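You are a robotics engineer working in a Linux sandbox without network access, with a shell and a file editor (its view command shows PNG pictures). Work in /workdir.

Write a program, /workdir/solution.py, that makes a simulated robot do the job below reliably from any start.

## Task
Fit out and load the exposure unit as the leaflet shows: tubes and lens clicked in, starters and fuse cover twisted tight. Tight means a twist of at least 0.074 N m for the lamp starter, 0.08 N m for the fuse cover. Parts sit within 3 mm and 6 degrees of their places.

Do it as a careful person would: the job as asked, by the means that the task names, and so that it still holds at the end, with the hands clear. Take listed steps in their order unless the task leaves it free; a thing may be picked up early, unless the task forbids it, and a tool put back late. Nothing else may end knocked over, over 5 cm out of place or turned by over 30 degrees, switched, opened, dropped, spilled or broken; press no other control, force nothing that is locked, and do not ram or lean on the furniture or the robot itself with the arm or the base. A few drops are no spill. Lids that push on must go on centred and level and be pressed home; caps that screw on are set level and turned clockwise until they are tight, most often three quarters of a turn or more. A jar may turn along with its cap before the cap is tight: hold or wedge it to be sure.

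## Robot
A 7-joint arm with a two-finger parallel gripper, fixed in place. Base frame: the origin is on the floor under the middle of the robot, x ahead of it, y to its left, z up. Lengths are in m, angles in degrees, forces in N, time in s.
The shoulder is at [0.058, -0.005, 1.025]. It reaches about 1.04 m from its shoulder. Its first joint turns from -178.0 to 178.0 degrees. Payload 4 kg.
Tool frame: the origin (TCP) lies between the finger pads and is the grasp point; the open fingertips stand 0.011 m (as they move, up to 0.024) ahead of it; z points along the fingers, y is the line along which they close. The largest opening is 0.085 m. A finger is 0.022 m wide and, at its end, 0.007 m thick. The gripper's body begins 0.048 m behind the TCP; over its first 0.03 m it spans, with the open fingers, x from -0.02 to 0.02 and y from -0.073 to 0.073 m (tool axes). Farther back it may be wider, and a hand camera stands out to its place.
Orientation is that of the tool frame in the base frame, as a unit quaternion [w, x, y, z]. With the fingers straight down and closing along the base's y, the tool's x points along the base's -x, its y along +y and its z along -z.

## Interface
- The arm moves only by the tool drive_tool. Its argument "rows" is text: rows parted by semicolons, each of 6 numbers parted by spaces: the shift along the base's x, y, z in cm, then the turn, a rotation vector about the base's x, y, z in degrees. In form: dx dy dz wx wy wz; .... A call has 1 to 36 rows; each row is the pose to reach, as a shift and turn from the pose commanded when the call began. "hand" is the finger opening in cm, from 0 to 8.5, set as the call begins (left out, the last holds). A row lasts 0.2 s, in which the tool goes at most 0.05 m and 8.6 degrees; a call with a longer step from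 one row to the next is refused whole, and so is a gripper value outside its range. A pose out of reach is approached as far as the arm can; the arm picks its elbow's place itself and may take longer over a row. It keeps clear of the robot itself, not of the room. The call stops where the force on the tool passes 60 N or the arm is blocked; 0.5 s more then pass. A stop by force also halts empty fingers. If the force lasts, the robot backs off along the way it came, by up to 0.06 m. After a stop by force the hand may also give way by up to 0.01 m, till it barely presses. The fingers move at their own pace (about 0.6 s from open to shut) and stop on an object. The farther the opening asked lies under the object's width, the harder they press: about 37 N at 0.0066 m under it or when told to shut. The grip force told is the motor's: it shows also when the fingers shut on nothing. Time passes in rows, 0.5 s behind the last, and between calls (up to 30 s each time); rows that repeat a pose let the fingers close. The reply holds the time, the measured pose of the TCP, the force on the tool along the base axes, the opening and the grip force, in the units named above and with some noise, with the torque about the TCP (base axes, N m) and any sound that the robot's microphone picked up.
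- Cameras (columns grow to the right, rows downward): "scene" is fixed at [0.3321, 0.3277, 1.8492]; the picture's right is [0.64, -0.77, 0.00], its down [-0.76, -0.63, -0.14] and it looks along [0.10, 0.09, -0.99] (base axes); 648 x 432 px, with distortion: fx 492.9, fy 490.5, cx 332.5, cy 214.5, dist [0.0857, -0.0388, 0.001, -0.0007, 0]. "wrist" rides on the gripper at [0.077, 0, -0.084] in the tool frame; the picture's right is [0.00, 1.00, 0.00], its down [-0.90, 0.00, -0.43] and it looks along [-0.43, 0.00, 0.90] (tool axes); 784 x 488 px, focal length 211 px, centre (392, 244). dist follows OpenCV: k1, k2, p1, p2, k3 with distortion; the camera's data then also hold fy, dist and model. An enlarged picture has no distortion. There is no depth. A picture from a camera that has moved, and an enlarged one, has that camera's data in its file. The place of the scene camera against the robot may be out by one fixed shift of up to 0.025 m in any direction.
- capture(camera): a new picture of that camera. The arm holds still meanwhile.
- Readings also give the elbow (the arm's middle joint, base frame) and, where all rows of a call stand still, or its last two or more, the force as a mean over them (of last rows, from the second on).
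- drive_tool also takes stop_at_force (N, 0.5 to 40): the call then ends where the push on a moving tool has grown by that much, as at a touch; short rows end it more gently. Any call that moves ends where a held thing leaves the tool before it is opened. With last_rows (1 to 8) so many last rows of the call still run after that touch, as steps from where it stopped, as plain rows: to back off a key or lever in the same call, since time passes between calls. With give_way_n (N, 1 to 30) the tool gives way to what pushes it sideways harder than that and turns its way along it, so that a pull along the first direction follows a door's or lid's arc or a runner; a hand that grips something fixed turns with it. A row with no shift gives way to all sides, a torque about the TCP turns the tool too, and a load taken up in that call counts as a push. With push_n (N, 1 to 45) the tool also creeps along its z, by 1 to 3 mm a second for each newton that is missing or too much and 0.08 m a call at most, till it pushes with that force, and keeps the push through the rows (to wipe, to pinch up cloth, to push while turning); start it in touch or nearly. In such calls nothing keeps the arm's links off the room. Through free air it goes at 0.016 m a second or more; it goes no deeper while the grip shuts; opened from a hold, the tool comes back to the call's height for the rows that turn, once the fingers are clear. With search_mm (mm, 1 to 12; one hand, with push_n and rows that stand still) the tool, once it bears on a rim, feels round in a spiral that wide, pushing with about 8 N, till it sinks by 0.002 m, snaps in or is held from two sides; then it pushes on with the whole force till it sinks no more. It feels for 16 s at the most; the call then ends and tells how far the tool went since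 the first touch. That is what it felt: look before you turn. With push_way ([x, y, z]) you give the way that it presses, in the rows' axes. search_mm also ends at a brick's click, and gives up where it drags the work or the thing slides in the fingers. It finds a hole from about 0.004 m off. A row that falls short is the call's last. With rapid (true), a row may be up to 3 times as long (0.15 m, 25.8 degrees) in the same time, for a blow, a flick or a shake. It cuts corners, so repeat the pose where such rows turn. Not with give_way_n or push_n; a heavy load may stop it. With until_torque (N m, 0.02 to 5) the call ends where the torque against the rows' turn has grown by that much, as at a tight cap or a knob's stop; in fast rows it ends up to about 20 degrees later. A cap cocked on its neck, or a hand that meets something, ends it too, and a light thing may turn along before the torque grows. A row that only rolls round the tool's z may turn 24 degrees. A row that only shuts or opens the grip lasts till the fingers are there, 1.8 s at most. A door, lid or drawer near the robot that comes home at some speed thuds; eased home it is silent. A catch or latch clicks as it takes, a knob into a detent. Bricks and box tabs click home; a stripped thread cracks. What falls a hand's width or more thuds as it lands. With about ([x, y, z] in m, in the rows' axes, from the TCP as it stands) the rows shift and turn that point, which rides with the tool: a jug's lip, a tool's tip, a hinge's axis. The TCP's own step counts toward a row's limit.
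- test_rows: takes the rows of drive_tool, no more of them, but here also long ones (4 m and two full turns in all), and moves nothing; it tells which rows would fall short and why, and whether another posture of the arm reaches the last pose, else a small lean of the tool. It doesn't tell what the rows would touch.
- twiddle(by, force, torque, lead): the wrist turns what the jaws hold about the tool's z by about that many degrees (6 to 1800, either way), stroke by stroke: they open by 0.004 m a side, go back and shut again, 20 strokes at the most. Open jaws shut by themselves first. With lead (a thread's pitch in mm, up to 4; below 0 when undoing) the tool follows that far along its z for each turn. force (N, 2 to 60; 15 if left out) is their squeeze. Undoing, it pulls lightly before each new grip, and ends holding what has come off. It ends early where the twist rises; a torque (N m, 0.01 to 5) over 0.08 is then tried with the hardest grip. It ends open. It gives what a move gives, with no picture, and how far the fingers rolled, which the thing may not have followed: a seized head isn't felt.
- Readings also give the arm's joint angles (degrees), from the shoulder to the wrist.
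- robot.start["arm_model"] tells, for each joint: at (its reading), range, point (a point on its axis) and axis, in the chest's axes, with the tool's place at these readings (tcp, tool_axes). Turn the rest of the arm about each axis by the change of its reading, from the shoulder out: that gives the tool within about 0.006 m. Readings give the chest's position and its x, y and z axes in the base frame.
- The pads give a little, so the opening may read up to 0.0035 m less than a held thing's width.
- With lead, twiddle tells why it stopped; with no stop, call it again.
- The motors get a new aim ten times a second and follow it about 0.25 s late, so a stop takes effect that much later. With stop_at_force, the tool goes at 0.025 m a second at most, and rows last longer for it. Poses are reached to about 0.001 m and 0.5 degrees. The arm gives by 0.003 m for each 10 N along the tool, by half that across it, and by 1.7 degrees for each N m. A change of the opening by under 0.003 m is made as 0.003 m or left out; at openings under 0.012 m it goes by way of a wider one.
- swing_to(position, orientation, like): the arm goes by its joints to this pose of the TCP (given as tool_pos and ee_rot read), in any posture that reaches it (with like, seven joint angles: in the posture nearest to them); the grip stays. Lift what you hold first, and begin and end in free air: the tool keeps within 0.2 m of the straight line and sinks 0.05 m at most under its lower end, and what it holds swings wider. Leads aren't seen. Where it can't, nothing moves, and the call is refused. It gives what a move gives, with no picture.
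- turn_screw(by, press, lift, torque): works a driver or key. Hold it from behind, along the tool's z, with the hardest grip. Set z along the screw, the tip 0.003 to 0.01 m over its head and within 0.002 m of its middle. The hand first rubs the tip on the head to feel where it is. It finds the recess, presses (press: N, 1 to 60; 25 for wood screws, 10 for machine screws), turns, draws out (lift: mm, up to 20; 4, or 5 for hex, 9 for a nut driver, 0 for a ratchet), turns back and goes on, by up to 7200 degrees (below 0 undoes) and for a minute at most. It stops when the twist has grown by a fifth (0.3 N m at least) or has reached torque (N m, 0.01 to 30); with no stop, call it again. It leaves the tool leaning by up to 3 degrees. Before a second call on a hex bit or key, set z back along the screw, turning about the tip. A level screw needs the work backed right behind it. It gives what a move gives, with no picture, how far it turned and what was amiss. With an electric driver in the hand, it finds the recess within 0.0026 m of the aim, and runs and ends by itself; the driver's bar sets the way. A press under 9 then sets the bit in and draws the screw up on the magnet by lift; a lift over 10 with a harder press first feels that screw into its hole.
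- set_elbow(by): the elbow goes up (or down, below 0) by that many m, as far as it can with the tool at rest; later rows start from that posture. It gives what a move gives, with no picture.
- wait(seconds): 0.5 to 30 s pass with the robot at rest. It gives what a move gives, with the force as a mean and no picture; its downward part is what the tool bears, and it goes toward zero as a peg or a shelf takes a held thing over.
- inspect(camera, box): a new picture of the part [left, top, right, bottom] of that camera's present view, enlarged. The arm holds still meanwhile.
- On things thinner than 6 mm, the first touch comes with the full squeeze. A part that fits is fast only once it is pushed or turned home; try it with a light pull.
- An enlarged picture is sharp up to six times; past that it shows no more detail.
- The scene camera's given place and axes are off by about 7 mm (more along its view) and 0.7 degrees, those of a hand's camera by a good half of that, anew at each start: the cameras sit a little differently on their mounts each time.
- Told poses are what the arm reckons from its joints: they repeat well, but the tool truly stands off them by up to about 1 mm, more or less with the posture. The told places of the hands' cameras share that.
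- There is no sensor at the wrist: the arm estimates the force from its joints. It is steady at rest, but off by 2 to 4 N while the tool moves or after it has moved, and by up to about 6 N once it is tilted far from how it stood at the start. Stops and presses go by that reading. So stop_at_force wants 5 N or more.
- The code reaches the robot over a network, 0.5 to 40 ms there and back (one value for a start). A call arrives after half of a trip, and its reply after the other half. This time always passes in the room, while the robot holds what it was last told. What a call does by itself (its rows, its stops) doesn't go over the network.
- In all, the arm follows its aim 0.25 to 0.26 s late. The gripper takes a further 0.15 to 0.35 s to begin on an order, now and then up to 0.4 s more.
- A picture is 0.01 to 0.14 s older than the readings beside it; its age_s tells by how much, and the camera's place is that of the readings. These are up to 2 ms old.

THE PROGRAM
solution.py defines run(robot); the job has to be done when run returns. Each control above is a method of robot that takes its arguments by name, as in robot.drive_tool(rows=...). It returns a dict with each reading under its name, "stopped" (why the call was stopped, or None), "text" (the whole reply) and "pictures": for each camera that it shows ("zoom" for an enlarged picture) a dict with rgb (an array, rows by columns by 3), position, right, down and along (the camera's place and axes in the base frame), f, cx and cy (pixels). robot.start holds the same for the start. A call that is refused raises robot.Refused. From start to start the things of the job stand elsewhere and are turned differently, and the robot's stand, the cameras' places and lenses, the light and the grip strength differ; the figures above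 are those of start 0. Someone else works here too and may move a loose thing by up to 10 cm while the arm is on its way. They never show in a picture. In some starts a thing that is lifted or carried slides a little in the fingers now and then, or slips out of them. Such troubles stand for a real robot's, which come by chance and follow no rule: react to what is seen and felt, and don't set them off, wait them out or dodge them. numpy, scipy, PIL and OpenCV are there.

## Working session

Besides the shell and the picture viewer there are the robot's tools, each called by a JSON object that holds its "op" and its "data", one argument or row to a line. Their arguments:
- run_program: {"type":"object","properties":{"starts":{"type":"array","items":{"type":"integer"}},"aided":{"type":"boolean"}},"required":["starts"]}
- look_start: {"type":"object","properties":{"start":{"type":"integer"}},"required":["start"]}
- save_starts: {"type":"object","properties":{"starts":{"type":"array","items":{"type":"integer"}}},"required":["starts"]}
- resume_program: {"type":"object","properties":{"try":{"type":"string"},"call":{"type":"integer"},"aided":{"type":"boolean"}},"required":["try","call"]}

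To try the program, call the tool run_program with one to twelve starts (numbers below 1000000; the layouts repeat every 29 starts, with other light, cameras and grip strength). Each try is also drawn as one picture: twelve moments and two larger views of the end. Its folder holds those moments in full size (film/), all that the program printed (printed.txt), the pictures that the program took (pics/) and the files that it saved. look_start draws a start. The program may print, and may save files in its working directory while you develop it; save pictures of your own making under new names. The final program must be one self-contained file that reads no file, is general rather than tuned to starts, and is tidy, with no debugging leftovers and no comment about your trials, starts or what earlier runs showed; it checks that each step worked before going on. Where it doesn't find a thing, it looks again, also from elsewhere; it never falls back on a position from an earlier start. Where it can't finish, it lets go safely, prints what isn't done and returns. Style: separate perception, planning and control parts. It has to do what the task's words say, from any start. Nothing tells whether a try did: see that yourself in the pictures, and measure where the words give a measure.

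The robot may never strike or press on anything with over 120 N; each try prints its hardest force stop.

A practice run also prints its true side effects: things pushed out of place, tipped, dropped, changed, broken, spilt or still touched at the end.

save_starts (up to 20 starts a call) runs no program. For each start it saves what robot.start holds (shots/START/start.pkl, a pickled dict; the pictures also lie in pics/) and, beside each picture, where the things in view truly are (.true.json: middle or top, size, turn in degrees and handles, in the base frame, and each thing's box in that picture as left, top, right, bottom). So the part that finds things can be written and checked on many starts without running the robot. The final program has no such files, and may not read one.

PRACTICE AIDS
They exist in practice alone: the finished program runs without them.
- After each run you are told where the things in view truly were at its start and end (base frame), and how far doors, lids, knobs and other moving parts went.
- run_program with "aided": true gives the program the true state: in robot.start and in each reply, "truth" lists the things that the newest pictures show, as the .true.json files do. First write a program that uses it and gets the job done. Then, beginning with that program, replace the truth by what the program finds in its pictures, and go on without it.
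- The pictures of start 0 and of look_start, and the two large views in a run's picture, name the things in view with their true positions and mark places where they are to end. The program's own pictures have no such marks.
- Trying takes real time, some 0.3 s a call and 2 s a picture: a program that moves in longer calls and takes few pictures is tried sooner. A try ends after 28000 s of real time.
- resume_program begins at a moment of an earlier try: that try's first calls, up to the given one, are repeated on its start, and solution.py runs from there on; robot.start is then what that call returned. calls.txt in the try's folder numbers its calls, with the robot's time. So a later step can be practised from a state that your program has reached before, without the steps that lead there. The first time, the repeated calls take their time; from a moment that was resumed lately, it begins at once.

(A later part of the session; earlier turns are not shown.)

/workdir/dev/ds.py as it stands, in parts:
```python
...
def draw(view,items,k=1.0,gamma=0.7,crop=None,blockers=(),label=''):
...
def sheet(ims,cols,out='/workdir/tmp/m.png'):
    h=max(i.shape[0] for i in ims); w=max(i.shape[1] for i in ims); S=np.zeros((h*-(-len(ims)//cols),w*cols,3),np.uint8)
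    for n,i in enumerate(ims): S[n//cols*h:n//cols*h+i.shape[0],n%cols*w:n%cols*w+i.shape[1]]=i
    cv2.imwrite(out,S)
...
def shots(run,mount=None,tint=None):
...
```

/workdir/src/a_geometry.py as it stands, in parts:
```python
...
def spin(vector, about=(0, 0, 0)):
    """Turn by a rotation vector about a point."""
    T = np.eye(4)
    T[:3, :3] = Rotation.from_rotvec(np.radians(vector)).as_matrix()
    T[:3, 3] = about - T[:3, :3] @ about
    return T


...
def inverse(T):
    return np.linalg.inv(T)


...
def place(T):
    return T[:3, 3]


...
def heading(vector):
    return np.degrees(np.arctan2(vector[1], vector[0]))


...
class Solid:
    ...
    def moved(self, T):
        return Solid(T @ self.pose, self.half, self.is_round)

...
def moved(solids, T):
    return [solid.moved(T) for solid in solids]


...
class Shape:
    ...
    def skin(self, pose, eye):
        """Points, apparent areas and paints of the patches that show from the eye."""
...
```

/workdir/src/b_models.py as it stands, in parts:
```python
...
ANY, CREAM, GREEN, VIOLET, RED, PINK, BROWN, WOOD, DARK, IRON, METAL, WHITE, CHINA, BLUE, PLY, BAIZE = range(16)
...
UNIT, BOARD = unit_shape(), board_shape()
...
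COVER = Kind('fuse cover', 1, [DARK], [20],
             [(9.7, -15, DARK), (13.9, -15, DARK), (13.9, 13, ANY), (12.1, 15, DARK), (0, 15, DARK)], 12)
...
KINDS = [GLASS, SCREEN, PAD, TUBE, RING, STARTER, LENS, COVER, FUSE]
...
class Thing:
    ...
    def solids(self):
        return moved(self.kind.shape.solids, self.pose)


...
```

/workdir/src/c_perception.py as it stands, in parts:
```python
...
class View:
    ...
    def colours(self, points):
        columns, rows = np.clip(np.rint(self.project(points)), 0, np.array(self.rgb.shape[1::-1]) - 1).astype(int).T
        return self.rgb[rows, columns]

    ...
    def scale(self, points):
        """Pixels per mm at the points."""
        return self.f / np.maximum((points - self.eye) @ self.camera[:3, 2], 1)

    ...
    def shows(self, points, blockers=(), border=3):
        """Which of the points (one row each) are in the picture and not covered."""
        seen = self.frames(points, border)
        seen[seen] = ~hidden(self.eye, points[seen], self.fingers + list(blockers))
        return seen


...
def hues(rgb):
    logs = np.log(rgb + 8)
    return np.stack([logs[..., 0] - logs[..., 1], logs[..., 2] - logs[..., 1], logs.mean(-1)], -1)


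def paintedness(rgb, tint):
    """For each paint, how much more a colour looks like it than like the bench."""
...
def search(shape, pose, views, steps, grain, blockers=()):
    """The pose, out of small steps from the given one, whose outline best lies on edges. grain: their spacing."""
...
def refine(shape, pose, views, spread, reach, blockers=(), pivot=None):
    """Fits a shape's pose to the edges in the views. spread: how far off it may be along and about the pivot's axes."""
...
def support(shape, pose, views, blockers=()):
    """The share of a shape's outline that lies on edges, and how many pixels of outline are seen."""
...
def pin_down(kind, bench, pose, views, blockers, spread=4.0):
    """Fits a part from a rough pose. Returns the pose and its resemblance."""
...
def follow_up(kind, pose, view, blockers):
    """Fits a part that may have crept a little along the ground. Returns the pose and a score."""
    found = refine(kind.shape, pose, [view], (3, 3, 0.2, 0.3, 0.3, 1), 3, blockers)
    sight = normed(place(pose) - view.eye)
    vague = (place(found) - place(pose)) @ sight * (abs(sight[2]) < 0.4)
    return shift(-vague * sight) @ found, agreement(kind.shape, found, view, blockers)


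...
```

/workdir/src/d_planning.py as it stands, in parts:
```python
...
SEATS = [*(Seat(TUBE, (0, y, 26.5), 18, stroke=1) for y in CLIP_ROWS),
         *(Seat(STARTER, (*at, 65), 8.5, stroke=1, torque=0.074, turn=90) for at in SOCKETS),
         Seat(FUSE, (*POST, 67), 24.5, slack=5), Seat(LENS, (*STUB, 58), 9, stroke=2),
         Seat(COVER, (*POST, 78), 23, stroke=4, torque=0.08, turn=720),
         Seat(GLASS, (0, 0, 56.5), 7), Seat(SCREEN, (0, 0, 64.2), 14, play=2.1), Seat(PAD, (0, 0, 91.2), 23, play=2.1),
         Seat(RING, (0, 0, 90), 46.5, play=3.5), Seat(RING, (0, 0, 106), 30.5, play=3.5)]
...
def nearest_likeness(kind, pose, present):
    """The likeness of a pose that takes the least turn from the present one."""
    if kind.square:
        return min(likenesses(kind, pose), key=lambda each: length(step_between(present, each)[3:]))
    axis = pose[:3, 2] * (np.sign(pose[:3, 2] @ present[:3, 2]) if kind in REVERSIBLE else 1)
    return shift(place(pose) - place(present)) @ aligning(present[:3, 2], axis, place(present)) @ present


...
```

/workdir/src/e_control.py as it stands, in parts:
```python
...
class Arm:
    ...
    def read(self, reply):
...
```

```bash
cd /workdir; W=200 dev/L 028_start129 520 575 | cut -c1-230
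```

```text
#520 pic 147
* in hand [0.37 -0.42 0.27 -0. 0.14 -0.28] 0.76 <cover [135.1 -50.1 140.4] ax [0. 0. 1.] s1.00 >
* unit [-1.48 0.22 0.04] 0.72
* seat [-1.39 0.26 -0.01]
#521 t890 [136.7 -50.4 138.7] F [-0.2 -1.1 -1.5] T [0.13, 0.16, 0.15] w27.6 g36 [18 60 -23 40 20 83 42]
#522 pic 148
* in hand [-0.22 -0.23 -0.16 -0.08 0.3 0.63] 0.87 <cover [135.9 -50.6 115.3] ax [0. -0. 1.] s1.00 >
* seat [-1.35 -0.13 -0.01]
#523 t891 [136.7 -50.1 128.9] F [-0.4 -1.1 0.3] T [0.15, 0.02, 0.18] w27.6 g36 [18 60 -23 41 20 81 42]
#524 t894 [137.2 -50. 105.8] F [-0.4 -0.2 2.1] T [-0.01, -0.02, 0.06] w27.6 g36 [18 61 -22 44 20 78 41] stopped in row 11: FORCE; the commanded pose now lies on the row's line, as far along as the too
#525 t895 [137.1 -49.9 105.8] F [-0.6 -0.3 2.4] T [0.06, 0.06, 0.04] w27.6 g36 [18 61 -22 43 20 79 41] stopped in row 4: FORCE; the commanded pose now lies on the row's line, as far along as the tool 
* felt 4.38 [0.14 -0.06 4.39 -0.21 0.03 0.]
#526 t896 [137. -50. 105.7] F [-0.6 -0.4 1.6] T [0.03, -0.08, 0.04] w35.7 g0 [18 61 -22 43 20 79 41]
#527 t900 [136.5 -50.3 105.6] F [-0.7 0. -0.7] T [0.08, -0.05, 0.03] w35.7 g0 [13 63 -38 46 35 79 135]
#528 t901 [136.4 -50.2 105.6] F [-0.7 -0.1 -0.7] T [0.05, -0.02, 0.06] w27.3 g36 [13 63 -38 46 35 79 135]
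#529 t908 [137.1 -50.3 104.1] F [2. 0.7 -1.4] T [-0.05, 0.1, 0.17] w27.3 g36 [27 59 8 46 -8 75 -110]
#530 t910 [136.8 -50.6 103.9] F [3.3 0.2 0.2] T [-0.01, 0.2, 0.18] w27.3 g36 [30 58 15 47 -14 75 -143]
#531 t911 [135.7 -50.6 104.] F [0. -0.4 -0.1] T [0.04, -0.01, 0.07] w35.3 g0 [30 58 16 47 -14 75 -144]
* turned 300 300 100 [0.18] 0.11
#532 t912 [135.7 -50.6 103.9] F [0. -0.4 0.] T [0.04, -0.01, 0.09] w35.3 g0 [30 58 16 47 -14 75 -144]
#533 t920 [136.5 -50.4 104.] F [-1. -0.5 -0.7] T [0.01, -0.08, 0.02] w35.3 g0 [14 62 -33 45 30 78 100]
#534 t921 [135.6 -50.1 104.] F [-1.6 0.5 -0.5] T [-0.04, -0.07, 0.09] w35.3 g0 [13 63 -39 46 35 79 135]
#535 t922 [136.2 -50.4 104.2] F [-1.5 -1.8 0.7] T [-0.12, 0.12, 0.07] w27.6 g35 [13 63 -39 46 35 79 135]
#536 t930 [137.2 -50.6 103.1] F [2.5 0. 0.5] T [0.01, -0.04, 0.02] w27.6 g36 [28 58 10 47 -9 75 -109]
#537 t931 [136.8 -50.8 102.9] F [0.8 -1.6 -1.] T [0.21, 0.1, 0.03] w27.6 g35 [30 58 15 48 -14 74 -144]
#538 t932 [135.5 -50.5 102.5] F [-1.9 -1. -1.1] T [0.1, -0.19, 0.14] w35.7 g0 [30 58 15 48 -14 74 -144]
* turned 600 300 300 [0.03] -0.11
#539 t933 [135.5 -50.6 102.6] F [-1.8 -1. -1.1] T [0.12, -0.19, 0.13] w35.7 g0 [30 58 15 48 -14 74 -144]
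#540 t939 [137.1 -50.5 101.9] F [-0.4 0.1 -0.6] T [-0.01, 0.08, 0.07] w35.7 g0 [19 62 -19 43 18 78 33]
#541 t940 [136.9 -50.5 102.1] F [-0.6 0.3 -0.4] T [-0.04, 0.11, 0.04] w27.3 g36 [19 61 -19 43 18 78 33]
#542 t945 [136.2 -49.9 101.7] F [2.3 0.2 -0.4] T [0.06, -0.06, 0.52] w26.9 g36 [28 58 10 47 -9 74 -113]
#543 t946 [137. -50.6 101.7] F [2.5 -0.2 -0.5] T [0.09, -0.09, 0.4] w27.6 g36 [28 59 11 47 -10 75 -120]
#544 t946 [136.7 -50.6 101.6] F [3.1 -0.4 -0.6] T [0.13, -0.02, 0.42] w27.6 g36 [29 58 13 48 -12 74 -127]
#545 t947 [136.8 -50.6 101.7] F [1.9 -1. -0.1] T [0.03, -0.12, 0.26] w27.3 g36 [29 58 14 47 -13 75 -134]
#546 t948 [135.2 -51.1 101.8] F [0.1 -0.3 0.1] T [0.09, 0.09, 0.11] w35.3 g0 [30 58 14 48 -13 74 -134]
* turned 780 190 190 [0.52 0.4 0.42 0.26] 0.29
#547 t949 [135.2 -51.1 101.6] F [0.1 -0.2 0.1] T [0.1, 0.08, 0.1] w35.3 g0 [30 58 14 48 -13 74 -134]
#548 t950 [136.4 -51.5 147.3] F [0.1 0.4 -1.6] T [-0.09, 0.12, -0.08] w35.3 g0 [29 56 15 44 -13 80 -134]
#549 pic 149
* confirm <cover [136.7 -49.6 78.] ax [-0. 0. 1.] s0.61 > 0.30
#550 t957 [109.6 -170.7 151.2] F [-0.2 0.8 -0.3] T [0.02, 0.04, 0.03] w85.1 g0 [24 28 -8 104 31 31 -30]
#551 pic 150
#552 t960 [164.2 -110.5 184.4] F [-0.3 -1.7 0.2] T [0.13, 0.13, 0.16] w85.1 g0 [5 58 -28 38 8 93 3]
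#553 pic 151
#554 t962 [69.6 -74.9 181.9] F [-0.5 -0.1 -0.1] T [0.01, -0.04, 0.12] w85.1 g0 [30 56 -16 41 22 92 -15]
#555 pic 152
* examined <cover [135.9 -50.9 78.4] ax [0. -0.01 1.] s0.73 > <cover [136.6 -50.4 79.8] ax [-0. 0.01 1.] s0.48 >
* SETBACK the fuse cover is not where it was seen
#556 t968 [1.7 -138.2 207.1] F [0. -0.1 -0.7] T [0.16, 0.13, 0.05] w85.1 g0 [34 26 -15 96 34 47 -34]
#557 pic 153
#558 t971 [96. -139.5 207.8] F [0.2 0.1 -0.1] T [0.0, 0.12, 0.08] w85.1 g0 [-10 42 -43 78 6 59 31]
#559 t973 [95.6 -139. 207.9] F [-0.8 -1.4 -1.2] T [0.3, -0.05, 0.07] w85.1 g0 [6 36 -12 79 -19 60 49] out of reach, approached as far as the arm can: row 1
#560 pic 154
* unit checked [-0.2 -0.15 0.08] 0.76 1
#561 t976 [139.6 -254.7 196.7] F [-1.5 0.4 -0.2] T [0.07, -0.12, -0.15] w85.1 g0 [20 21 3 101 4 46 25]
#562 pic 155
#563 t977 [26.9 -254.8 196.] F [-1.1 -1.4 -0.1] T [0.26, -0.21, 0.0] w85.1 g0 [35 17 2 108 8 46 6]
#564 pic 156
#565 t980 [26.3 -103.5 196.1] F [-0.3 -0.8 -1.2] T [0.12, 0.01, 0.03] w85.1 g0 [37 35 1 77 8 58 5]
#566 pic 157
#567 t982 [139.5 -103.6 195.7] F [-0.3 -0.1 -0.5] T [0.13, 0.11, 0.13] w85.1 g0 [25 38 0 71 6 60 17]
#568 pic 158
* survey 
 <top [-254.5 10.4 16.2] ax 0.0/0.2 s0.77 >
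 <screen [373.4 57.3 13.] ax 0.0/-2.6 s0.85 >
 <pad [410.8 -172.8 37.] ax 0.0/-1.0 s0.67 >
 <weight [-389.2 -144.9 8.] ax [-0. -0. 1.] s0.85 >
 <weight [-241.1 -188.3 8.] ax [-0. -0. 1.] s0.71 >
#569 t992 [205.4 -231.2 195.8] F [0.3 0.6 -0.3] T [0.08, 0.2, 0.0] w85.1 g0 [12 28 0 91 3 50 31]
#570 pic 159
#571 t994 [92.9 -230.6 195.9] F [0.5 -0.2 -0.9] T [0.09, 0.07, 0.01] w85.1 g0 [25 22 0 100 7 48 15]
#572 pic 160
#573 t996 [93.5 -79.1 196.] F [0.2 -1.2 0.7] T [0.23, 0.04, 0.01] w85.1 g0 [30 40 0 68 7 62 12]
#574 pic 161
#575 t998 [205.3 -79.4 195.9] F [-1.2 -0.4 -0.7] T [0.17, -0.07, 0.03] w85.1 g0 [20 45 -1 58 5 66 23]
```

```bash
cd /workdir/dev; export OMP_NUM_THREADS=1 OPENBLAS_NUM_THREADS=1; cat v.py; python v.py 028_start129 400 4 549:cover 551:cover 553:cover 555:cover; ls ../runs/028_start129/pics | head -5
```

```text
"""v.py run size cols pic[:kindword] ... : pictures with the believed poses drawn"""
from ds import *
V=shots(sys.argv[1]); size=int(sys.argv[2]); K={k.name:k for k in KINDS}; ims=[]
calls=[e['call'] for e in V.log]
for a in sys.argv[4:]:
    c,*w=a.split(':'); v=V[calls.index(int(c))]; e=v.e
    items=[(K[n].shape,T) for n,T,f,h in e['things'] if w and w[0] in n]+([(UNIT,e['bench'])] if w and w[0]=='unit' else [])
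    ims.append(draw(v,items,size/784,0.8,label=a))
sheet(ims,int(sys.argv[3]))
000_scene.json
000_scene.png
000_wrist.json
000_wrist.png
004_zoom.json
```

View /workdir/tmp/m.png

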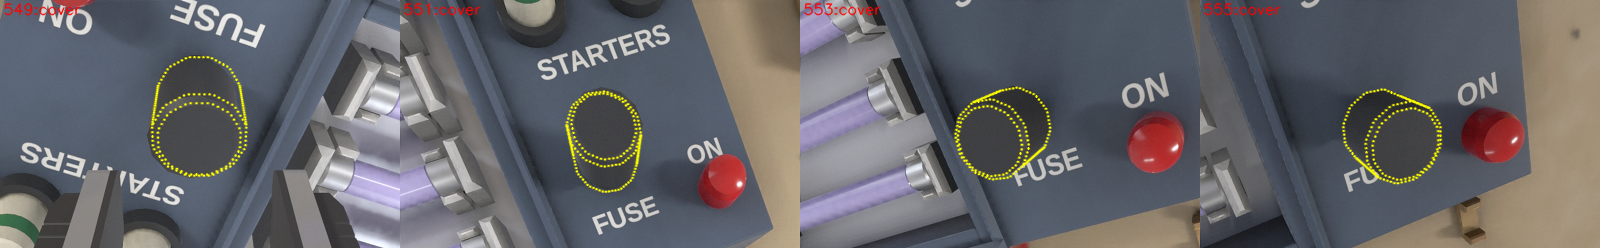

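```bash
cd /workdir/dev; export OMP_NUM_THREADS=1 OPENBLAS_NUM_THREADS=1; cat ds.py; grep -h -E "confirm <cover|examined <cover" ../runs/02[0148]_*/log.txt | cut -c1-200 | awk '{print}' | grep -E "confirm|78\.|79\.|77\." | sed -E 's/ err.*true tilt[^>]*>/>/' | cut -c1-150
```

```text
"""offline dataset access"""
import json,glob,os,sys,time,pickle
import numpy as np, cv2
_src=''.join(open(f).read() for f in sorted(glob.glob('/workdir/src/*.py')))
open('/tmp/sol_%d.py'%os.getuid(),'w').write(_src)
exec(compile(_src,'/tmp/sol_%d.py'%os.getuid(),'exec'))
np.set_printoptions(precision=2,suppress=True,linewidth=170)
RUNS={int(d.split('start')[1]):d for d in sorted(glob.glob('/workdir/runs/01[01]_start*'))}
def pic(f):
    j=json.load(open(f[:-4]+'.json')); j['rgb']=cv2.imread(f)[...,::-1]; return j
def truth_bench(tr):
    t=[t for t in tr if t['name']=='glass top'][0]; T=shift(np.array(t['centre'])*1000)@spin(Z*t['yaw'])@shift(254.3,-12.4,0); T[2,3]=752; return T
def load(s,mount=np.eye(4),tags=None):
    d=RUNS[s]; L=json.load(open(d+'/log.json')); fs=[f for f in sorted(glob.glob(d+'/pics/*.png')) if '/000_' not in f]; out=[]
    for e,f in zip(L['log'],fs):
        if tags and e['tag'] not in tags: continue
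        T=shift(np.array(e['p'])*1000); T[:3,:3]=e['R']; v=View.of(pic(f),mount,[x.grown(1) for x in moved(finger_solids(e['w']*1000)+HAND_BODY[:2],T)]); v.tool=T; v.opening=e['w']*1000; v.tag=e['tag']; v.truth=e['truth']; v.P=e['P'] and np.array(e['P'])*1000; v.name=f.split('runs/')[1]; out.append(v)
    return L['start'],out
def draw(view,items,k=1.0,gamma=0.7,crop=None,blockers=(),label=''):
    im=(255*(view.rgb/255.)**gamma).astype(np.uint8)[...,::-1]; o=np.zeros(2)
    if crop is not None:
        P,r=crop; c=view.project(P); h=float(r*view.scale(P)); k=k/(2*h); o=c-h; n=int(round(2*h*k))
        im=cv2.warpAffine(im,np.array([[k,0,-o[0]*k],[0,k,-o[1]*k]]),(n,n),flags=cv2.INTER_CUBIC)
    else: im=cv2.warpAffine(im,np.array([[k,0,0],[0,k,0.]]),(int(im.shape[1]*k),int(im.shape[0]*k)),flags=cv2.INTER_CUBIC)
    for n,(shape,pose) in enumerate(items):
        P,_=shape.outline(pose,view.eye); P=P[view.shows(P,blockers)]
        for q in (view.project(P)-o)*k: cv2.circle(im,(int(q[0]*16),int(q[1]*16)),10,[(0,255,255),(255,0,255),(255,255,0),(0,128,255)][n%4],-1,cv2.LINE_AA,4)
    cv2.putText(im,label,(3,14),0,0.5,(0,0,255),1,cv2.LINE_AA)
    return im
def sheet(ims,cols,out='/workdir/tmp/m.png'):
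    h=max(i.shape[0] for i in ims); w=max(i.shape[1] for i in ims); S=np.zeros((h*-(-len(ims)//cols),w*cols,3),np.uint8)
    for n,i in enumerate(ims): S[n//cols*h:n//cols*h+i.shape[0],n%cols*w:n%cols*w+i.shape[1]]=i
    cv2.imwrite(out,S)
def cal(s): return pickle.load(open('/workdir/tmp/cal.pkl','rb'))[s]
def fitdims(make,dims,cases,spread=(3,3,3,3,3,3),reaches=(2,1,0.5,0.5),prior=3.):
    """cases: [pose,views,blockers]; fits shared dims and each pose"""
    keys=list(dims); x=np.array([dims[k] for k in keys],float); x0=x.copy(); n=len(keys)
    class Fixed(Shape):
        def __init__(s,sh): s.__dict__=dict(sh.__dict__)
    for reach in reaches:
        sh=make(**dict(zip(keys,x))); D=[]
        for k in range(n):
            for h in (1e-3,-1e-3):
                e=make(**dict(zip(keys,x+np.eye(n)[k]*h))).edges
                if e.shape==sh.edges.shape: D.append((e[:,:3]-sh.edges[:,:3])/h); break
            else: raise Exception(keys[k])
        from scipy.spatial import cKDTree
        tree=cKDTree(sh.edges[:,:3]); probes=[];Js=[]
        for c,case in enumerate(cases):
            pose,views,bl=case
            for v in views:
                p=Probe(v,sh,pose,reach,bl)
                if not p.count: continue
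                idx=tree.query(apply(inverse(pose),p.points))[1]; J=np.zeros((p.count,n+6*len(cases)))
                for k in range(n): J[:,k]=((D[k][idx]@pose[:3,:3].T)*p.slope).sum(1)
                J[:,n+6*c:n+6*c+6]=p.motion(place(pose)); probes.append(p); Js.append(J)
        sp=np.r_[np.full(n,prior),np.tile(spread,len(cases))]; st=solve(probes,Js,np.diag(1/sp),np.r_[x0-x,np.zeros(6*len(cases))]/sp); x=x+st[:n]
        for c,case in enumerate(cases): case[0]=stepped(case[0],st[n+6*c:n+6*c+6])
    r={k:round(float(a),2) for k,a in zip(keys,x)}; sh=make(**r); print(r,'support',np.array([support(sh,c[0],c[1],c[2])[0] for c in cases]))
    return sh
def tpose(t):
    """truth -> pose with z along the part's axis"""
    T=shift(np.array(t['centre'])*1000)@spin(Z*t['yaw'])
    if t['name']=='lamp tube': return T@spin(Y*90)
    return T@spin(X*t['tilt'])
KN={'lamp tube':TUBE,'lamp starter':STARTER,'cartridge fuse':FUSE,'pilot lens':LENS,'fuse cover':COVER,'glass top':GLASS,'coated screen':SCREEN,'pressure pad':PAD,'ring weight':RING}
def gt(s): return pickle.load(open('/workdir/tmp/gt.pkl','rb'))[s]

def DEBUG(*a): pass
def NOTE(*a): pass
def shots(run,mount=None,tint=None):
    d=glob.glob('/workdir/runs/'+run)[0]; L=pickle.load(open(d+'/shots.pkl','rb')); fs=sorted(glob.glob(d+'/pics/*_zoom.png'),key=lambda f:(int(os.path.basename(f).split('_')[0]),f)); assert len(L)==len(fs),(len(L),len(fs))
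    class Lazy:
        def __len__(s): return len(L)
        log=L; files=fs
        def __getitem__(s,k):
            if isinstance(k,slice): return [s[i] for i in range(len(L))[k]]
            e=L[k]; v=View.of(pic(fs[k]),e['mount'] if mount is None else mount,[x.grown(1) for x in moved(finger_solids(e['opening'])+HAND_BODY[:2],e['tool'])],e['tint'] if tint is None else tint); v.e=e; return v
    return Lazy()
def run_truth(V):
    out=[]
    for e in V.log:
        for t in e['truth'] or []:
            if t['name'] in KN and all(length(np.array(t['centre'])-u['centre'])>0.006 for u in out): out.append(t)
    return out
* [60] confirm <cover [135.7 -49.9  78. ] ax [-0. -0.  1.] s0.79> 0.13
* [57] confirm <cover [135.7 -49.1  78. ] ax [0. 0. 1.] s0.85> 0.33
* [63] confirm <cover [135.9 -49.5  78.1] ax [-0.  0.  1.] s0.80> 0.20
* [58] examined <cover [-152.6 -178.4   15. ] ax [ 0. -0.  1.] s0.80> <cover [-152.6 -178.5   15.7] ax [-0. -0.  1.] s0.92 err [ 0.1 -0.4 -0.6] true t
* [59] confirm <cover [136.4 -49.4  78. ] ax [0. 0. 1.] s0.63> 0.26
* [58] confirm <cover [136.4 -49.4  78. ] ax [-0.  0.  1.] s0.66> 0.27
* [62] confirm <cover [136.  -49.5  78. ] ax [-0.  0.  1.] s0.70> 0.19
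* [70] confirm <cover [136.1 -50.2  77.8] ax [ 0. -0.  1.] s0.84> 0.08
* [112] confirm <cover [136.2 -49.4  77.9] ax [-0.  0.  1.] s0.87> 0.25
* [59] examined <cover [-153.8 -177.5   15.7] ax [ 0.   -0.01  1.  ] s0.85> <cover [-153.5 -178.    15.7] ax [-0.  0.  1.] s0.86 err [ 0.9  0.2 -0.9] 
* [61] confirm <cover [136.2 -49.2  77.9] ax [-0. -0.  1.] s0.82> 0.30
* [78] confirm <cover [135.3 -49.9  78. ] ax [0. 0. 1.] s0.81> 0.27
* [61] confirm <cover [136.  -49.9  78. ] ax [-0.  0.  1.] s0.75> 0.02
* [66] confirm <cover [135.7 -49.7  77.7] ax [-0. -0.  1.] s0.64> 0.16
* [71] examined <cover [136.2 -50.3  77.1] ax [ 0. -0.  1.] s0.84>
* [58] confirm <cover [135.7 -49.8  78. ] ax [-0.  0.  1.] s0.87> 0.13
* [63] examined <cover [-378.7  -36.3   16. ] ax [-0.   -0.01  1.  ] s0.85> <cover [-378.8  -35.7   15.7] ax [-0.  0.  1.] s0.79 err [-0.7 -0.7  0.1] 
* [64] confirm <cover [135.8 -49.4  78.1] ax [ 0. -0.  1.] s0.83> 0.21
* [60] confirm <cover [136.6 -49.3  78.1] ax [0. 0. 1.] s0.77> 0.32
* [62] confirm <cover [135.4 -50.   77.9] ax [-0.  0.  1.] s0.89> 0.22
* [56] examined <cover [-153.7 -178.    15. ] ax [-0. -0.  1.] s0.77> <cover [-153.3 -177.8   15.7] ax [-0. -0.  1.] s0.83 err [ 1.1 -0.  -0.4] true t
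* [57] confirm <cover [135.8 -49.2  78. ] ax [-0.  0.  1.] s0.88> 0.29
* [47] confirm <cover [136.6 -49.6  78. ] ax [-0.  0.  1.] s0.77> 0.26
* [46] confirm <cover [136.6 -49.7  77.8] ax [-0. -0.  1.] s0.84> 0.25
* [41] confirm <cover [135.8 -50.   78. ] ax [-0.  0.  1.] s0.80> 0.07
* [43] confirm <cover [135.3 -49.9  78.1] ax [-0.  0.  1.] s0.88> 0.26
* [45] confirm <cover [135.5 -49.3  78.1] ax [-0.  0.  1.] s0.79> 0.31
* [47] confirm <cover [135.  -48.6  78.2] ax [0. 0. 1.] s0.86> 0.59
* [48] confirm <cover [137.3 -49.   78. ] ax [ 0. -0.  1.] s0.78> 0.56
* [47] confirm <cover [135.4 -49.2  77.9] ax [0. 0. 1.] s0.75> 0.35
* [44] confirm <cover [136.2 -49.1  78. ] ax [0. 0. 1.] s0.73> 0.33
* [59] confirm <cover [136.4 -49.   77.9] ax [-0. -0.  1.] s0.92 > 0.37
* [44] confirm <cover [135.5 -49.7  78. ] ax [-0. -0.  1.] s0.50 > 0.22
* [49] examined <cover [136.7 -50.3  78.1] ax [-0.  0.  1.] s0.81 > <cover [136.1 -50.6  78.6] ax [-0.01  0.    1.  ] s0.59 >
* [49] confirm <cover [135.5 -49.9  78. ] ax [ 0. -0.  1.] s0.49 > 0.17
* [53] examined <cover [135.8 -50.6  78.2] ax [-0.  0.  1.] s0.83 > <cover [136.1 -50.4  78.4] ax [0. 0. 1.] s0.60 >
* [47] examined <cover [-154.3 -176.9   16.1] ax [ 0. -0.  1.] s0.82 > <cover [-154.1 -177.    15. ] ax [0. 0. 1.] s0.73 > <cover [-154.1 -177.    15.
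* [47] confirm <cover [135.6 -50.2  78. ] ax [-0.  0.  1.] s0.57 > 0.16
* [52] examined <cover [135.9 -50.6  77.8] ax [ 0. -0.  1.] s0.73 > <cover [136.5 -50.5  79. ] ax [0. 0. 1.] s0.60 >
* [44] confirm <cover [135.2 -49.4  77.8] ax [-0. -0.  1.] s0.65 > 0.36
* [48] examined <cover [136.6 -49.1  77.2] ax [ 0.01 -0.01  1.  ] s0.87 > <cover [136.  -50.3  78.5] ax [0. 0. 1.] s0.80 >
* [47] confirm <cover [135.7 -49.4  77.8] ax [-0.  0.  1.] s0.92 > 0.25
* [40] confirm <cover [136.  -49.5  77.9] ax [-0.  0.  1.] s0.64 > 0.18
* [44] examined <cover [136.3 -49.9  77.8] ax [0. 0. 1.] s0.95 > <cover [136.5 -50.   78.6] ax [ 0. -0.  1.] s0.77 >
* [54] confirm <cover [136.7 -49.6  78. ] ax [-0.  0.  1.] s0.61 > 0.30
* [58] examined <cover [135.9 -50.9  78.4] ax [ 0.   -0.01  1.  ] s0.73 > <cover [136.6 -50.4  79.8] ax [-0.    0.01  1.  ] s0.48 >
* [45] confirm <cover [135.8 -49.3  78. ] ax [-0.  0.  1.] s0.87 > 0.26
* [47] confirm <cover [135.4 -49.8  78. ] ax [-0.  0.  1.] s0.78 > 0.22
```

```bash
cd /workdir/dev; export OMP_NUM_THREADS=1 OPENBLAS_NUM_THREADS=1; cat > t20.py <<'E'
"""cover on the unit: score parts"""
from ds import *
import re
K={k.name:k for k in KINDS}
for run in sorted(glob.glob('/workdir/runs/'+sys.argv[1])):
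    run=os.path.basename(run); txt=open('/workdir/runs/'+run+'/log.txt').read()
    m=re.search(r'#(\d+) pic \d+\n\* \[\d+\] confirm <cover',txt)
    if not m: continue
    V=shots(run); calls=[e['call'] for e in V.log]; i=calls.index(int(m.group(1))); v=V[i]; e=v.e
    T=[T for n,T,f,h in e['things'] if n=='fuse cover'][0]
    bl=moved(UNIT.solids+BOARD.solids[:2],e['bench'])+[s for n,P,f,h in e['things'] if n!='fuse cover' for s in moved(K[n].shape.solids,P)]
    T=nearest_likeness(COVER,e['bench']@SEATS[10].pose,T)
    T,sc=follow_up(COVER,T,v,bl)
    pts,ar,pa=COVER.shape.skin(T,v.eye); seen=v.shows(pts,bl); c=v.colours(pts[seen])
    best=max((support(COVER.shape,refine(COVER.shape,T@spin(Z*a),[v],(2,2,2,5,5,10),1.5,bl),[v],bl)[0],a) for a in range(0,30,5))
    print(run,'score %.2f support %.2f best %.2f %d'%(sc,support(COVER.shape,T,[v],bl)[0],*best),'paint %.2f'%paintedness(c,v.tint)[:,DARK].mean(),'hue',np.median(hues(c)-v.tint,0),'tint',v.tint,'grain %.4f'%v.grain)
E
python t20.py '02[48]_*'
```

```text
024_start10 score 0.74 support 0.74 best 0.77 20 paint 0.92 hue [ 0.    0.02 -0.62] tint [0.01 0.01 4.76] grain 0.0085
024_start13 score 0.59 support 0.59 best 0.85 15 paint 0.91 hue [ 0.01  0.01 -0.75] tint [-0.01  0.05  4.72] grain 0.0073
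024_start17 score 0.81 support 0.81 best 0.81 10 paint 0.91 hue [ 0.01  0.02 -0.64] tint [ 0.01 -0.03  4.68] grain 0.0119
024_start18 score 0.89 support 0.89 best 0.88 5 paint 0.93 hue [ 0.    0.02 -0.75] tint [ 0.01 -0.01  4.69] grain 0.0057
024_start20 score 0.56 support 0.56 best 0.82 0 paint 0.92 hue [ 0.01  0.02 -0.67] tint [-0.03  0.01  4.79] grain 0.0088
024_start22 score 0.85 support 0.85 best 0.86 0 paint 0.90 hue [-0.01  0.03 -0.71] tint [ 0.01 -0.01  4.78] grain 0.0077
024_start24 score 0.76 support 0.76 best 0.79 15 paint 0.92 hue [ 0.    0.02 -0.55] tint [-0.03  0.02  4.74] grain 0.0070
024_start26 score 0.69 support 0.69 best 0.76 10 paint 0.83 hue [-0.02  0.03 -0.63] tint [ 0.03 -0.03  4.77] grain 0.0127
024_start9 score 0.53 support 0.53 best 0.79 5 paint 0.87 hue [-0.    0.03 -0.62] tint [0.   0.01 4.58] grain 0.0130
028_start116 score 0.92 support 0.92 best 0.93 10 paint 0.93 hue [ 0.01  0.02 -0.57] tint [ 0.01 -0.02  4.65] grain 0.0045
028_start117 score 0.50 support 0.50 best 0.67 5 paint 0.83 hue [ 0.    0.03 -0.64] tint [ 0.06 -0.06  4.45] grain 0.0158
028_start118 score 0.49 support 0.49 best 0.77 20 paint 0.87 hue [ 0.01  0.03 -0.67] tint [-0.01  0.02  4.76] grain 0.0113
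028_start119 score 0.57 support 0.57 best 0.80 10 paint 0.91 hue [ 0.01  0.02 -0.67] tint [-0.09  0.08  4.67] grain 0.0098
028_start121 score 0.65 support 0.65 best 0.87 25 paint 0.93 hue [ 0.01  0.02 -0.58] tint [-0.01  0.02  4.75] grain 0.0059
028_start122 score 0.92 support 0.92 best 0.92 0 paint 0.93 hue [-0.    0.02 -0.62] tint [ 0.   -0.01  4.75] grain 0.0058
028_start128 score 0.64 support 0.64 best 0.91 0 paint 0.91 hue [-0.    0.02 -0.68] tint [ 0.04 -0.02  4.71] grain 0.0055
028_start129 score 0.61 support 0.61 best 0.80 0 paint 0.90 hue [ 0.01  0.02 -0.61] tint [-0.01  0.02  4.73] grain 0.0070
028_start131 score 0.87 support 0.87 best 0.88 25 paint 0.92 hue [-0.    0.02 -0.6 ] tint [ 0.   -0.02  4.94] grain 0.0076
028_start133 score 0.78 support 0.78 best 0.82 25 paint 0.93 hue [ 0.    0.02 -0.74] tint [-0.02  0.01  4.92] grain 0.0064
```

```bash
cd /workdir/dev; export OMP_NUM_THREADS=1 OPENBLAS_NUM_THREADS=1; cat > t21.py <<'E'
from ds import *
K={k.name:k for k in KINDS}
V=shots('028_start129'); calls=[e['call'] for e in V.log]; vs=[V[calls.index(c)] for c in (551,553,555)]; e=vs[0].e
T=[T for n,T,f,h in e['things'] if n=='fuse cover'][0]
bl=moved(UNIT.solids+BOARD.solids[:2],e['bench'])+[s for n,P,f,h in e['things'] if n!='fuse cover' for s in moved(K[n].shape.solids,P)]
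P,s=pin_down(COVER,e['bench'],T,vs,bl); B=inverse(e['bench'])
print(place(B@P),s,[support(COVER.shape,P,[v],bl) for v in vs])
ims=[draw(v,[(COVER.shape,P)],500,0.6,crop=(place(P),28)) for v in vs]
for v in vs:
    r=[refine(COVER.shape,P@spin(Z*a),[v],(2,2,0.3,1,1,10),1.5,bl) for a in range(0,30,5)]; q=max(r,key=lambda q:support(COVER.shape,q,[v],bl)[0])
    print(place(B@q),heading(q[:3,0])%30,support(COVER.shape,q,[v],bl),v.grain,v.scale(place(P)))
    ims.append(draw(v,[],500,0.6,crop=(place(P),28)))
sheet(ims,3)
E
python t21.py
```

```text
[136.58 -50.35  79.76] 0.4834559632121013 [(np.float64(0.4278225525010828), np.float64(1169.737071674475)), (np.float64(0.6064278250931404), np.float64(1188.0276043823662)), (np.float64(0.41592028268289394), np.float64(1199.625189377664))]
[137.01 -50.56  79.52] 14.000174644750274 (np.float64(0.6330070169154937), np.float64(1169.5204069938793)) 0.007339319679886103 4.802434762449963
[136.45 -50.18  79.55] 14.025900935112702 (np.float64(0.6774083235275535), np.float64(1150.013651114671)) 0.006493790075182915 5.270536895847778
[135.92 -50.44  79.55] 13.159754676044813 (np.float64(0.6970302034844823), np.float64(1199.3685545860176)) 0.0060011534951627254 5.386078574677104
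```

View /workdir/tmp/m.png

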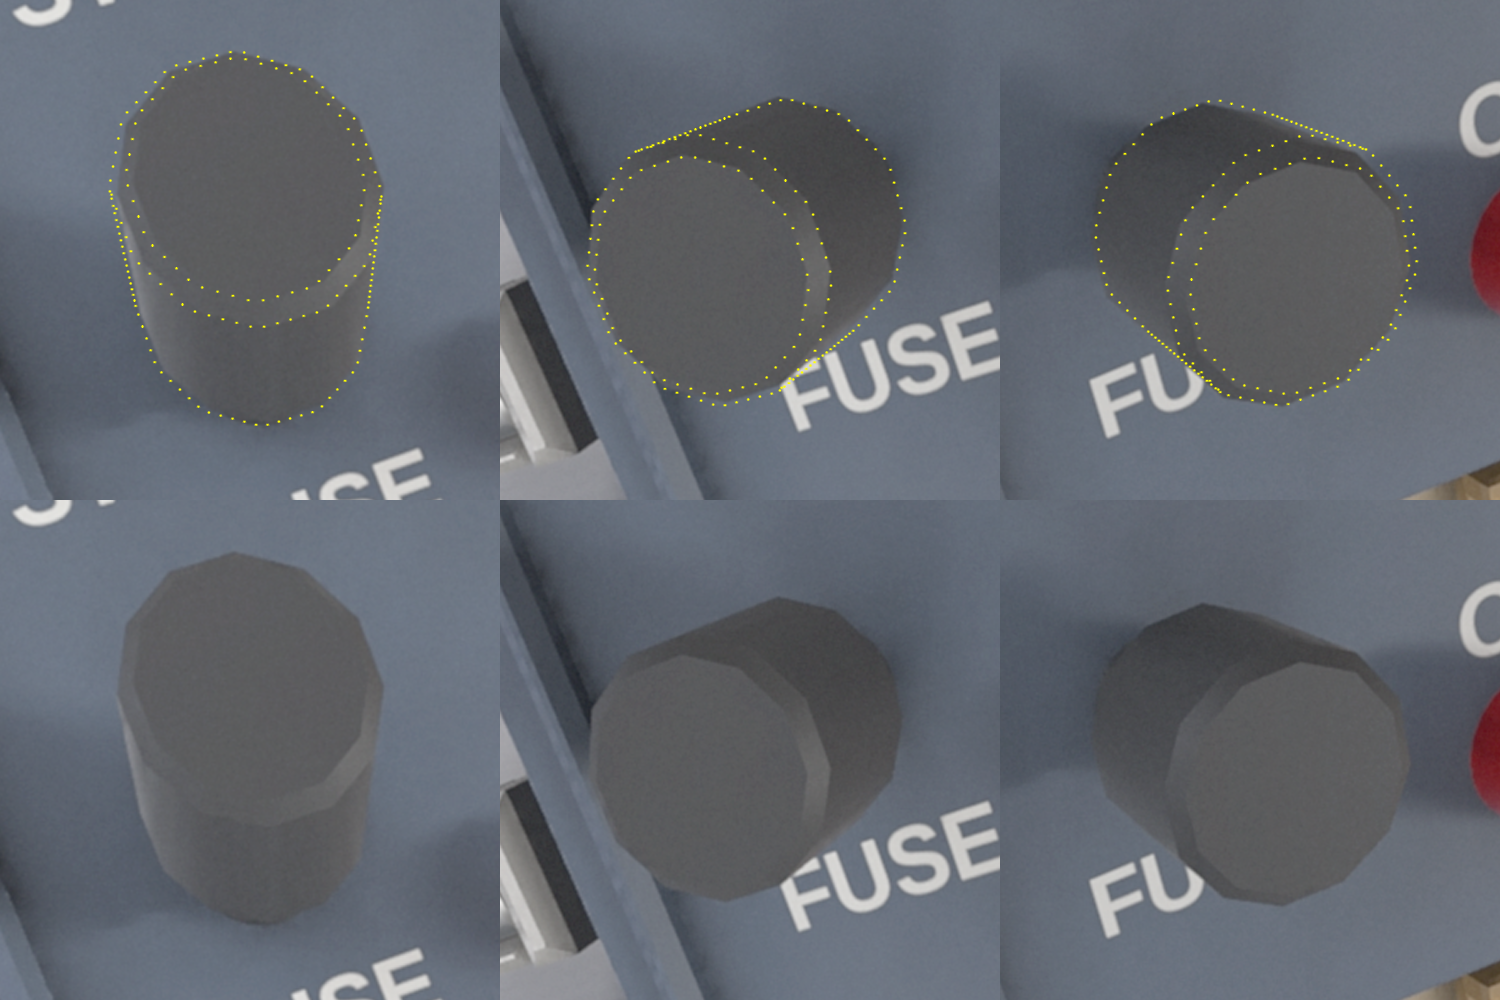

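```bash
cd /workdir/dev; export OMP_NUM_THREADS=1 OPENBLAS_NUM_THREADS=1; python - <<'E'
import re,glob,collections,numpy as np
D=collections.defaultdict(list)
for f in sorted(glob.glob('/workdir/runs/02[0148]_*/log.txt')):
    for l in open(f):
        if ' examined ' in l:
            k=re.search(r'<(\w+)',l).group(1); s=[float(x) for x in re.findall(r' s(\d\.\d\d)',l)][1:]
            if s: D['ex',k].append(max(s))
        elif ' confirm ' in l:
            k=re.search(r'<(\w+)',l).group(1); D['cf',k].append(float(re.search(r' s(\d\.\d\d)',l).group(1)))
        elif ' in hand ' in l:
            k=re.search(r'<(\w+)',l).group(1); D['ih',k].append(float(re.search(r'\] (\d\.\d\d) <',l).group(1)))
        elif ' move ' in l: last=l.split('move ')[1].split(' cost')[0].split()[-1]
        elif ' stand-off ' in l: D['so',last].append(float(l.split()[-1]))
        elif ' stack ' in l:
            k=re.search(r'<(\w+)',l).group(1); D['st',k].append(float(re.search(r' s(\d\.\d\d)',l).group(1)))
for k in sorted(D): a=np.sort(D[k]); print(k,len(a),a[:10],'med',np.median(a))
E
```

```text
('cf', 'cover') 36 [0.49 0.5  0.57 0.61 0.63 0.64 0.64 0.65 0.66 0.7 ] med 0.79
('cf', 'fuse') 36 [0.79 0.81 0.82 0.83 0.84 0.85 0.86 0.86 0.86 0.87] med 0.89
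('cf', 'lens') 36 [0.9  0.92 0.98 0.98 0.99 0.99 0.99 0.99 0.99 1.  ] med 1.0
('cf', 'pad') 36 [0.71 0.74 0.76 0.76 0.77 0.78 0.78 0.79 0.81 0.82] med 0.885
('cf', 'screen') 35 [0.78 0.79 0.8  0.8  0.81 0.81 0.81 0.83 0.83 0.84] med 0.88
('cf', 'starter') 144 [0.83 0.84 0.85 0.85 0.87 0.87 0.87 0.87 0.87 0.87] med 0.95
('cf', 'top') 35 [0.79 0.81 0.83 0.83 0.84 0.85 0.85 0.86 0.86 0.86] med 0.87
('cf', 'tube') 152 [0.62 0.7  0.72 0.73 0.73 0.74 0.74 0.74 0.75 0.75] med 0.89
('cf', 'weight') 71 [0.62 0.67 0.71 0.72 0.73 0.79 0.79 0.79 0.81 0.81] med 0.9
('ex', 'cover') 50 [0.48 0.59 0.6  0.6  0.64 0.69 0.69 0.72 0.73 0.73] med 0.815
('ex', 'fuse') 38 [0.71 0.72 0.74 0.75 0.75 0.76 0.77 0.77 0.78 0.79] med 0.83
('ex', 'lens') 59 [0.66 0.67 0.68 0.72 0.72 0.74 0.75 0.79 0.8  0.8 ] med 0.88
('ex', 'pad') 38 [0.83 0.83 0.83 0.84 0.85 0.85 0.86 0.87 0.87 0.87] med 0.89
('ex', 'screen') 36 [0.79 0.8  0.8  0.81 0.82 0.84 0.84 0.84 0.85 0.85] med 0.88
('ex', 'starter') 364 [0.67 0.68 0.68 0.69 0.69 0.69 0.7  0.7  0.7  0.71] med 0.91
('ex', 'top') 39 [0.87 0.87 0.88 0.88 0.88 0.88 0.88 0.89 0.89 0.89] med 0.9
('ex', 'tube') 240 [0.76 0.76 0.78 0.78 0.78 0.78 0.8  0.8  0.8  0.8 ] med 0.87
('ex', 'weight') 76 [0.6  0.71 0.72 0.72 0.77 0.78 0.78 0.79 0.8  0.81] med 0.92
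('ih', 'cover') 82 [0.53 0.57 0.57 0.58 0.64 0.64 0.65 0.65 0.65 0.65] med 0.81
('ih', 'fuse') 76 [0.59 0.63 0.63 0.66 0.66 0.66 0.66 0.69 0.69 0.7 ] med 0.84
('ih', 'lens') 78 [0.78 0.8  0.8  0.81 0.85 0.86 0.87 0.87 0.88 0.89] med 0.96
('ih', 'pad') 72 [0.53 0.59 0.62 0.62 0.62 0.63 0.63 0.65 0.65 0.65] med 0.73
('ih', 'screen') 74 [0.72 0.72 0.73 0.74 0.74 0.75 0.75 0.76 0.76 0.76] med 0.83
('ih', 'starter') 672 [0.52 0.55 0.56 0.65 0.65 0.65 0.65 0.66 0.66 0.67] med 0.92
('ih', 'top') 73 [0.63 0.63 0.65 0.66 0.66 0.67 0.68 0.68 0.69 0.7 ] med 0.77
('ih', 'tube') 344 [0.37 0.4  0.47 0.56 0.57 0.58 0.59 0.6  0.61 0.61] med 0.79
('ih', 'weight') 144 [0.69 0.69 0.7  0.75 0.75 0.76 0.77 0.77 0.77 0.77] med 0.91
('so', 'cover') 42 [0.   0.8  0.81 0.88 0.89 0.89 0.89 0.9  0.9  0.9 ] med 0.94
('so', 'fuse') 38 [0.8  0.81 0.83 0.87 0.87 0.87 0.88 0.88 0.89 0.9 ] med 0.935
('so', 'lens') 41 [0.07 0.15 0.93 0.93 0.93 0.94 0.94 0.94 0.95 0.95] med 0.97
('so', 'pad') 37 [0.72 0.74 0.79 0.8  0.8  0.81 0.81 0.82 0.83 0.83] med 0.87
('so', 'screen') 36 [0.72 0.73 0.75 0.75 0.77 0.78 0.8  0.81 0.84 0.84] med 0.87
('so', 'starter') 359 [0.   0.   0.01 0.02 0.02 0.02 0.07 0.38 0.38 0.39] med 0.97
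('so', 'top') 39 [0.76 0.76 0.79 0.8  0.8  0.82 0.83 0.84 0.84 0.85] med 0.89
('so', 'tube') 175 [0.01 0.25 0.29 0.76 0.77 0.77 0.79 0.79 0.79 0.79] med 0.86
('so', 'weight') 72 [0.9  0.9  0.9  0.91 0.91 0.91 0.91 0.91 0.91 0.92] med 0.96
('st', 'pad') 55 [0.8  0.82 0.83 0.84 0.85 0.85 0.85 0.85 0.85 0.85] med 0.89
('st', 'screen') 73 [0.79 0.81 0.84 0.84 0.85 0.85 0.85 0.85 0.85 0.86] med 0.9
('st', 'top') 91 [0.86 0.89 0.89 0.9  0.9  0.9  0.91 0.92 0.93 0.93] med 0.97
('st', 'weight') 54 [0.66 0.66 0.72 0.72 0.75 0.75 0.75 0.77 0.77 0.77] med 0.85
```

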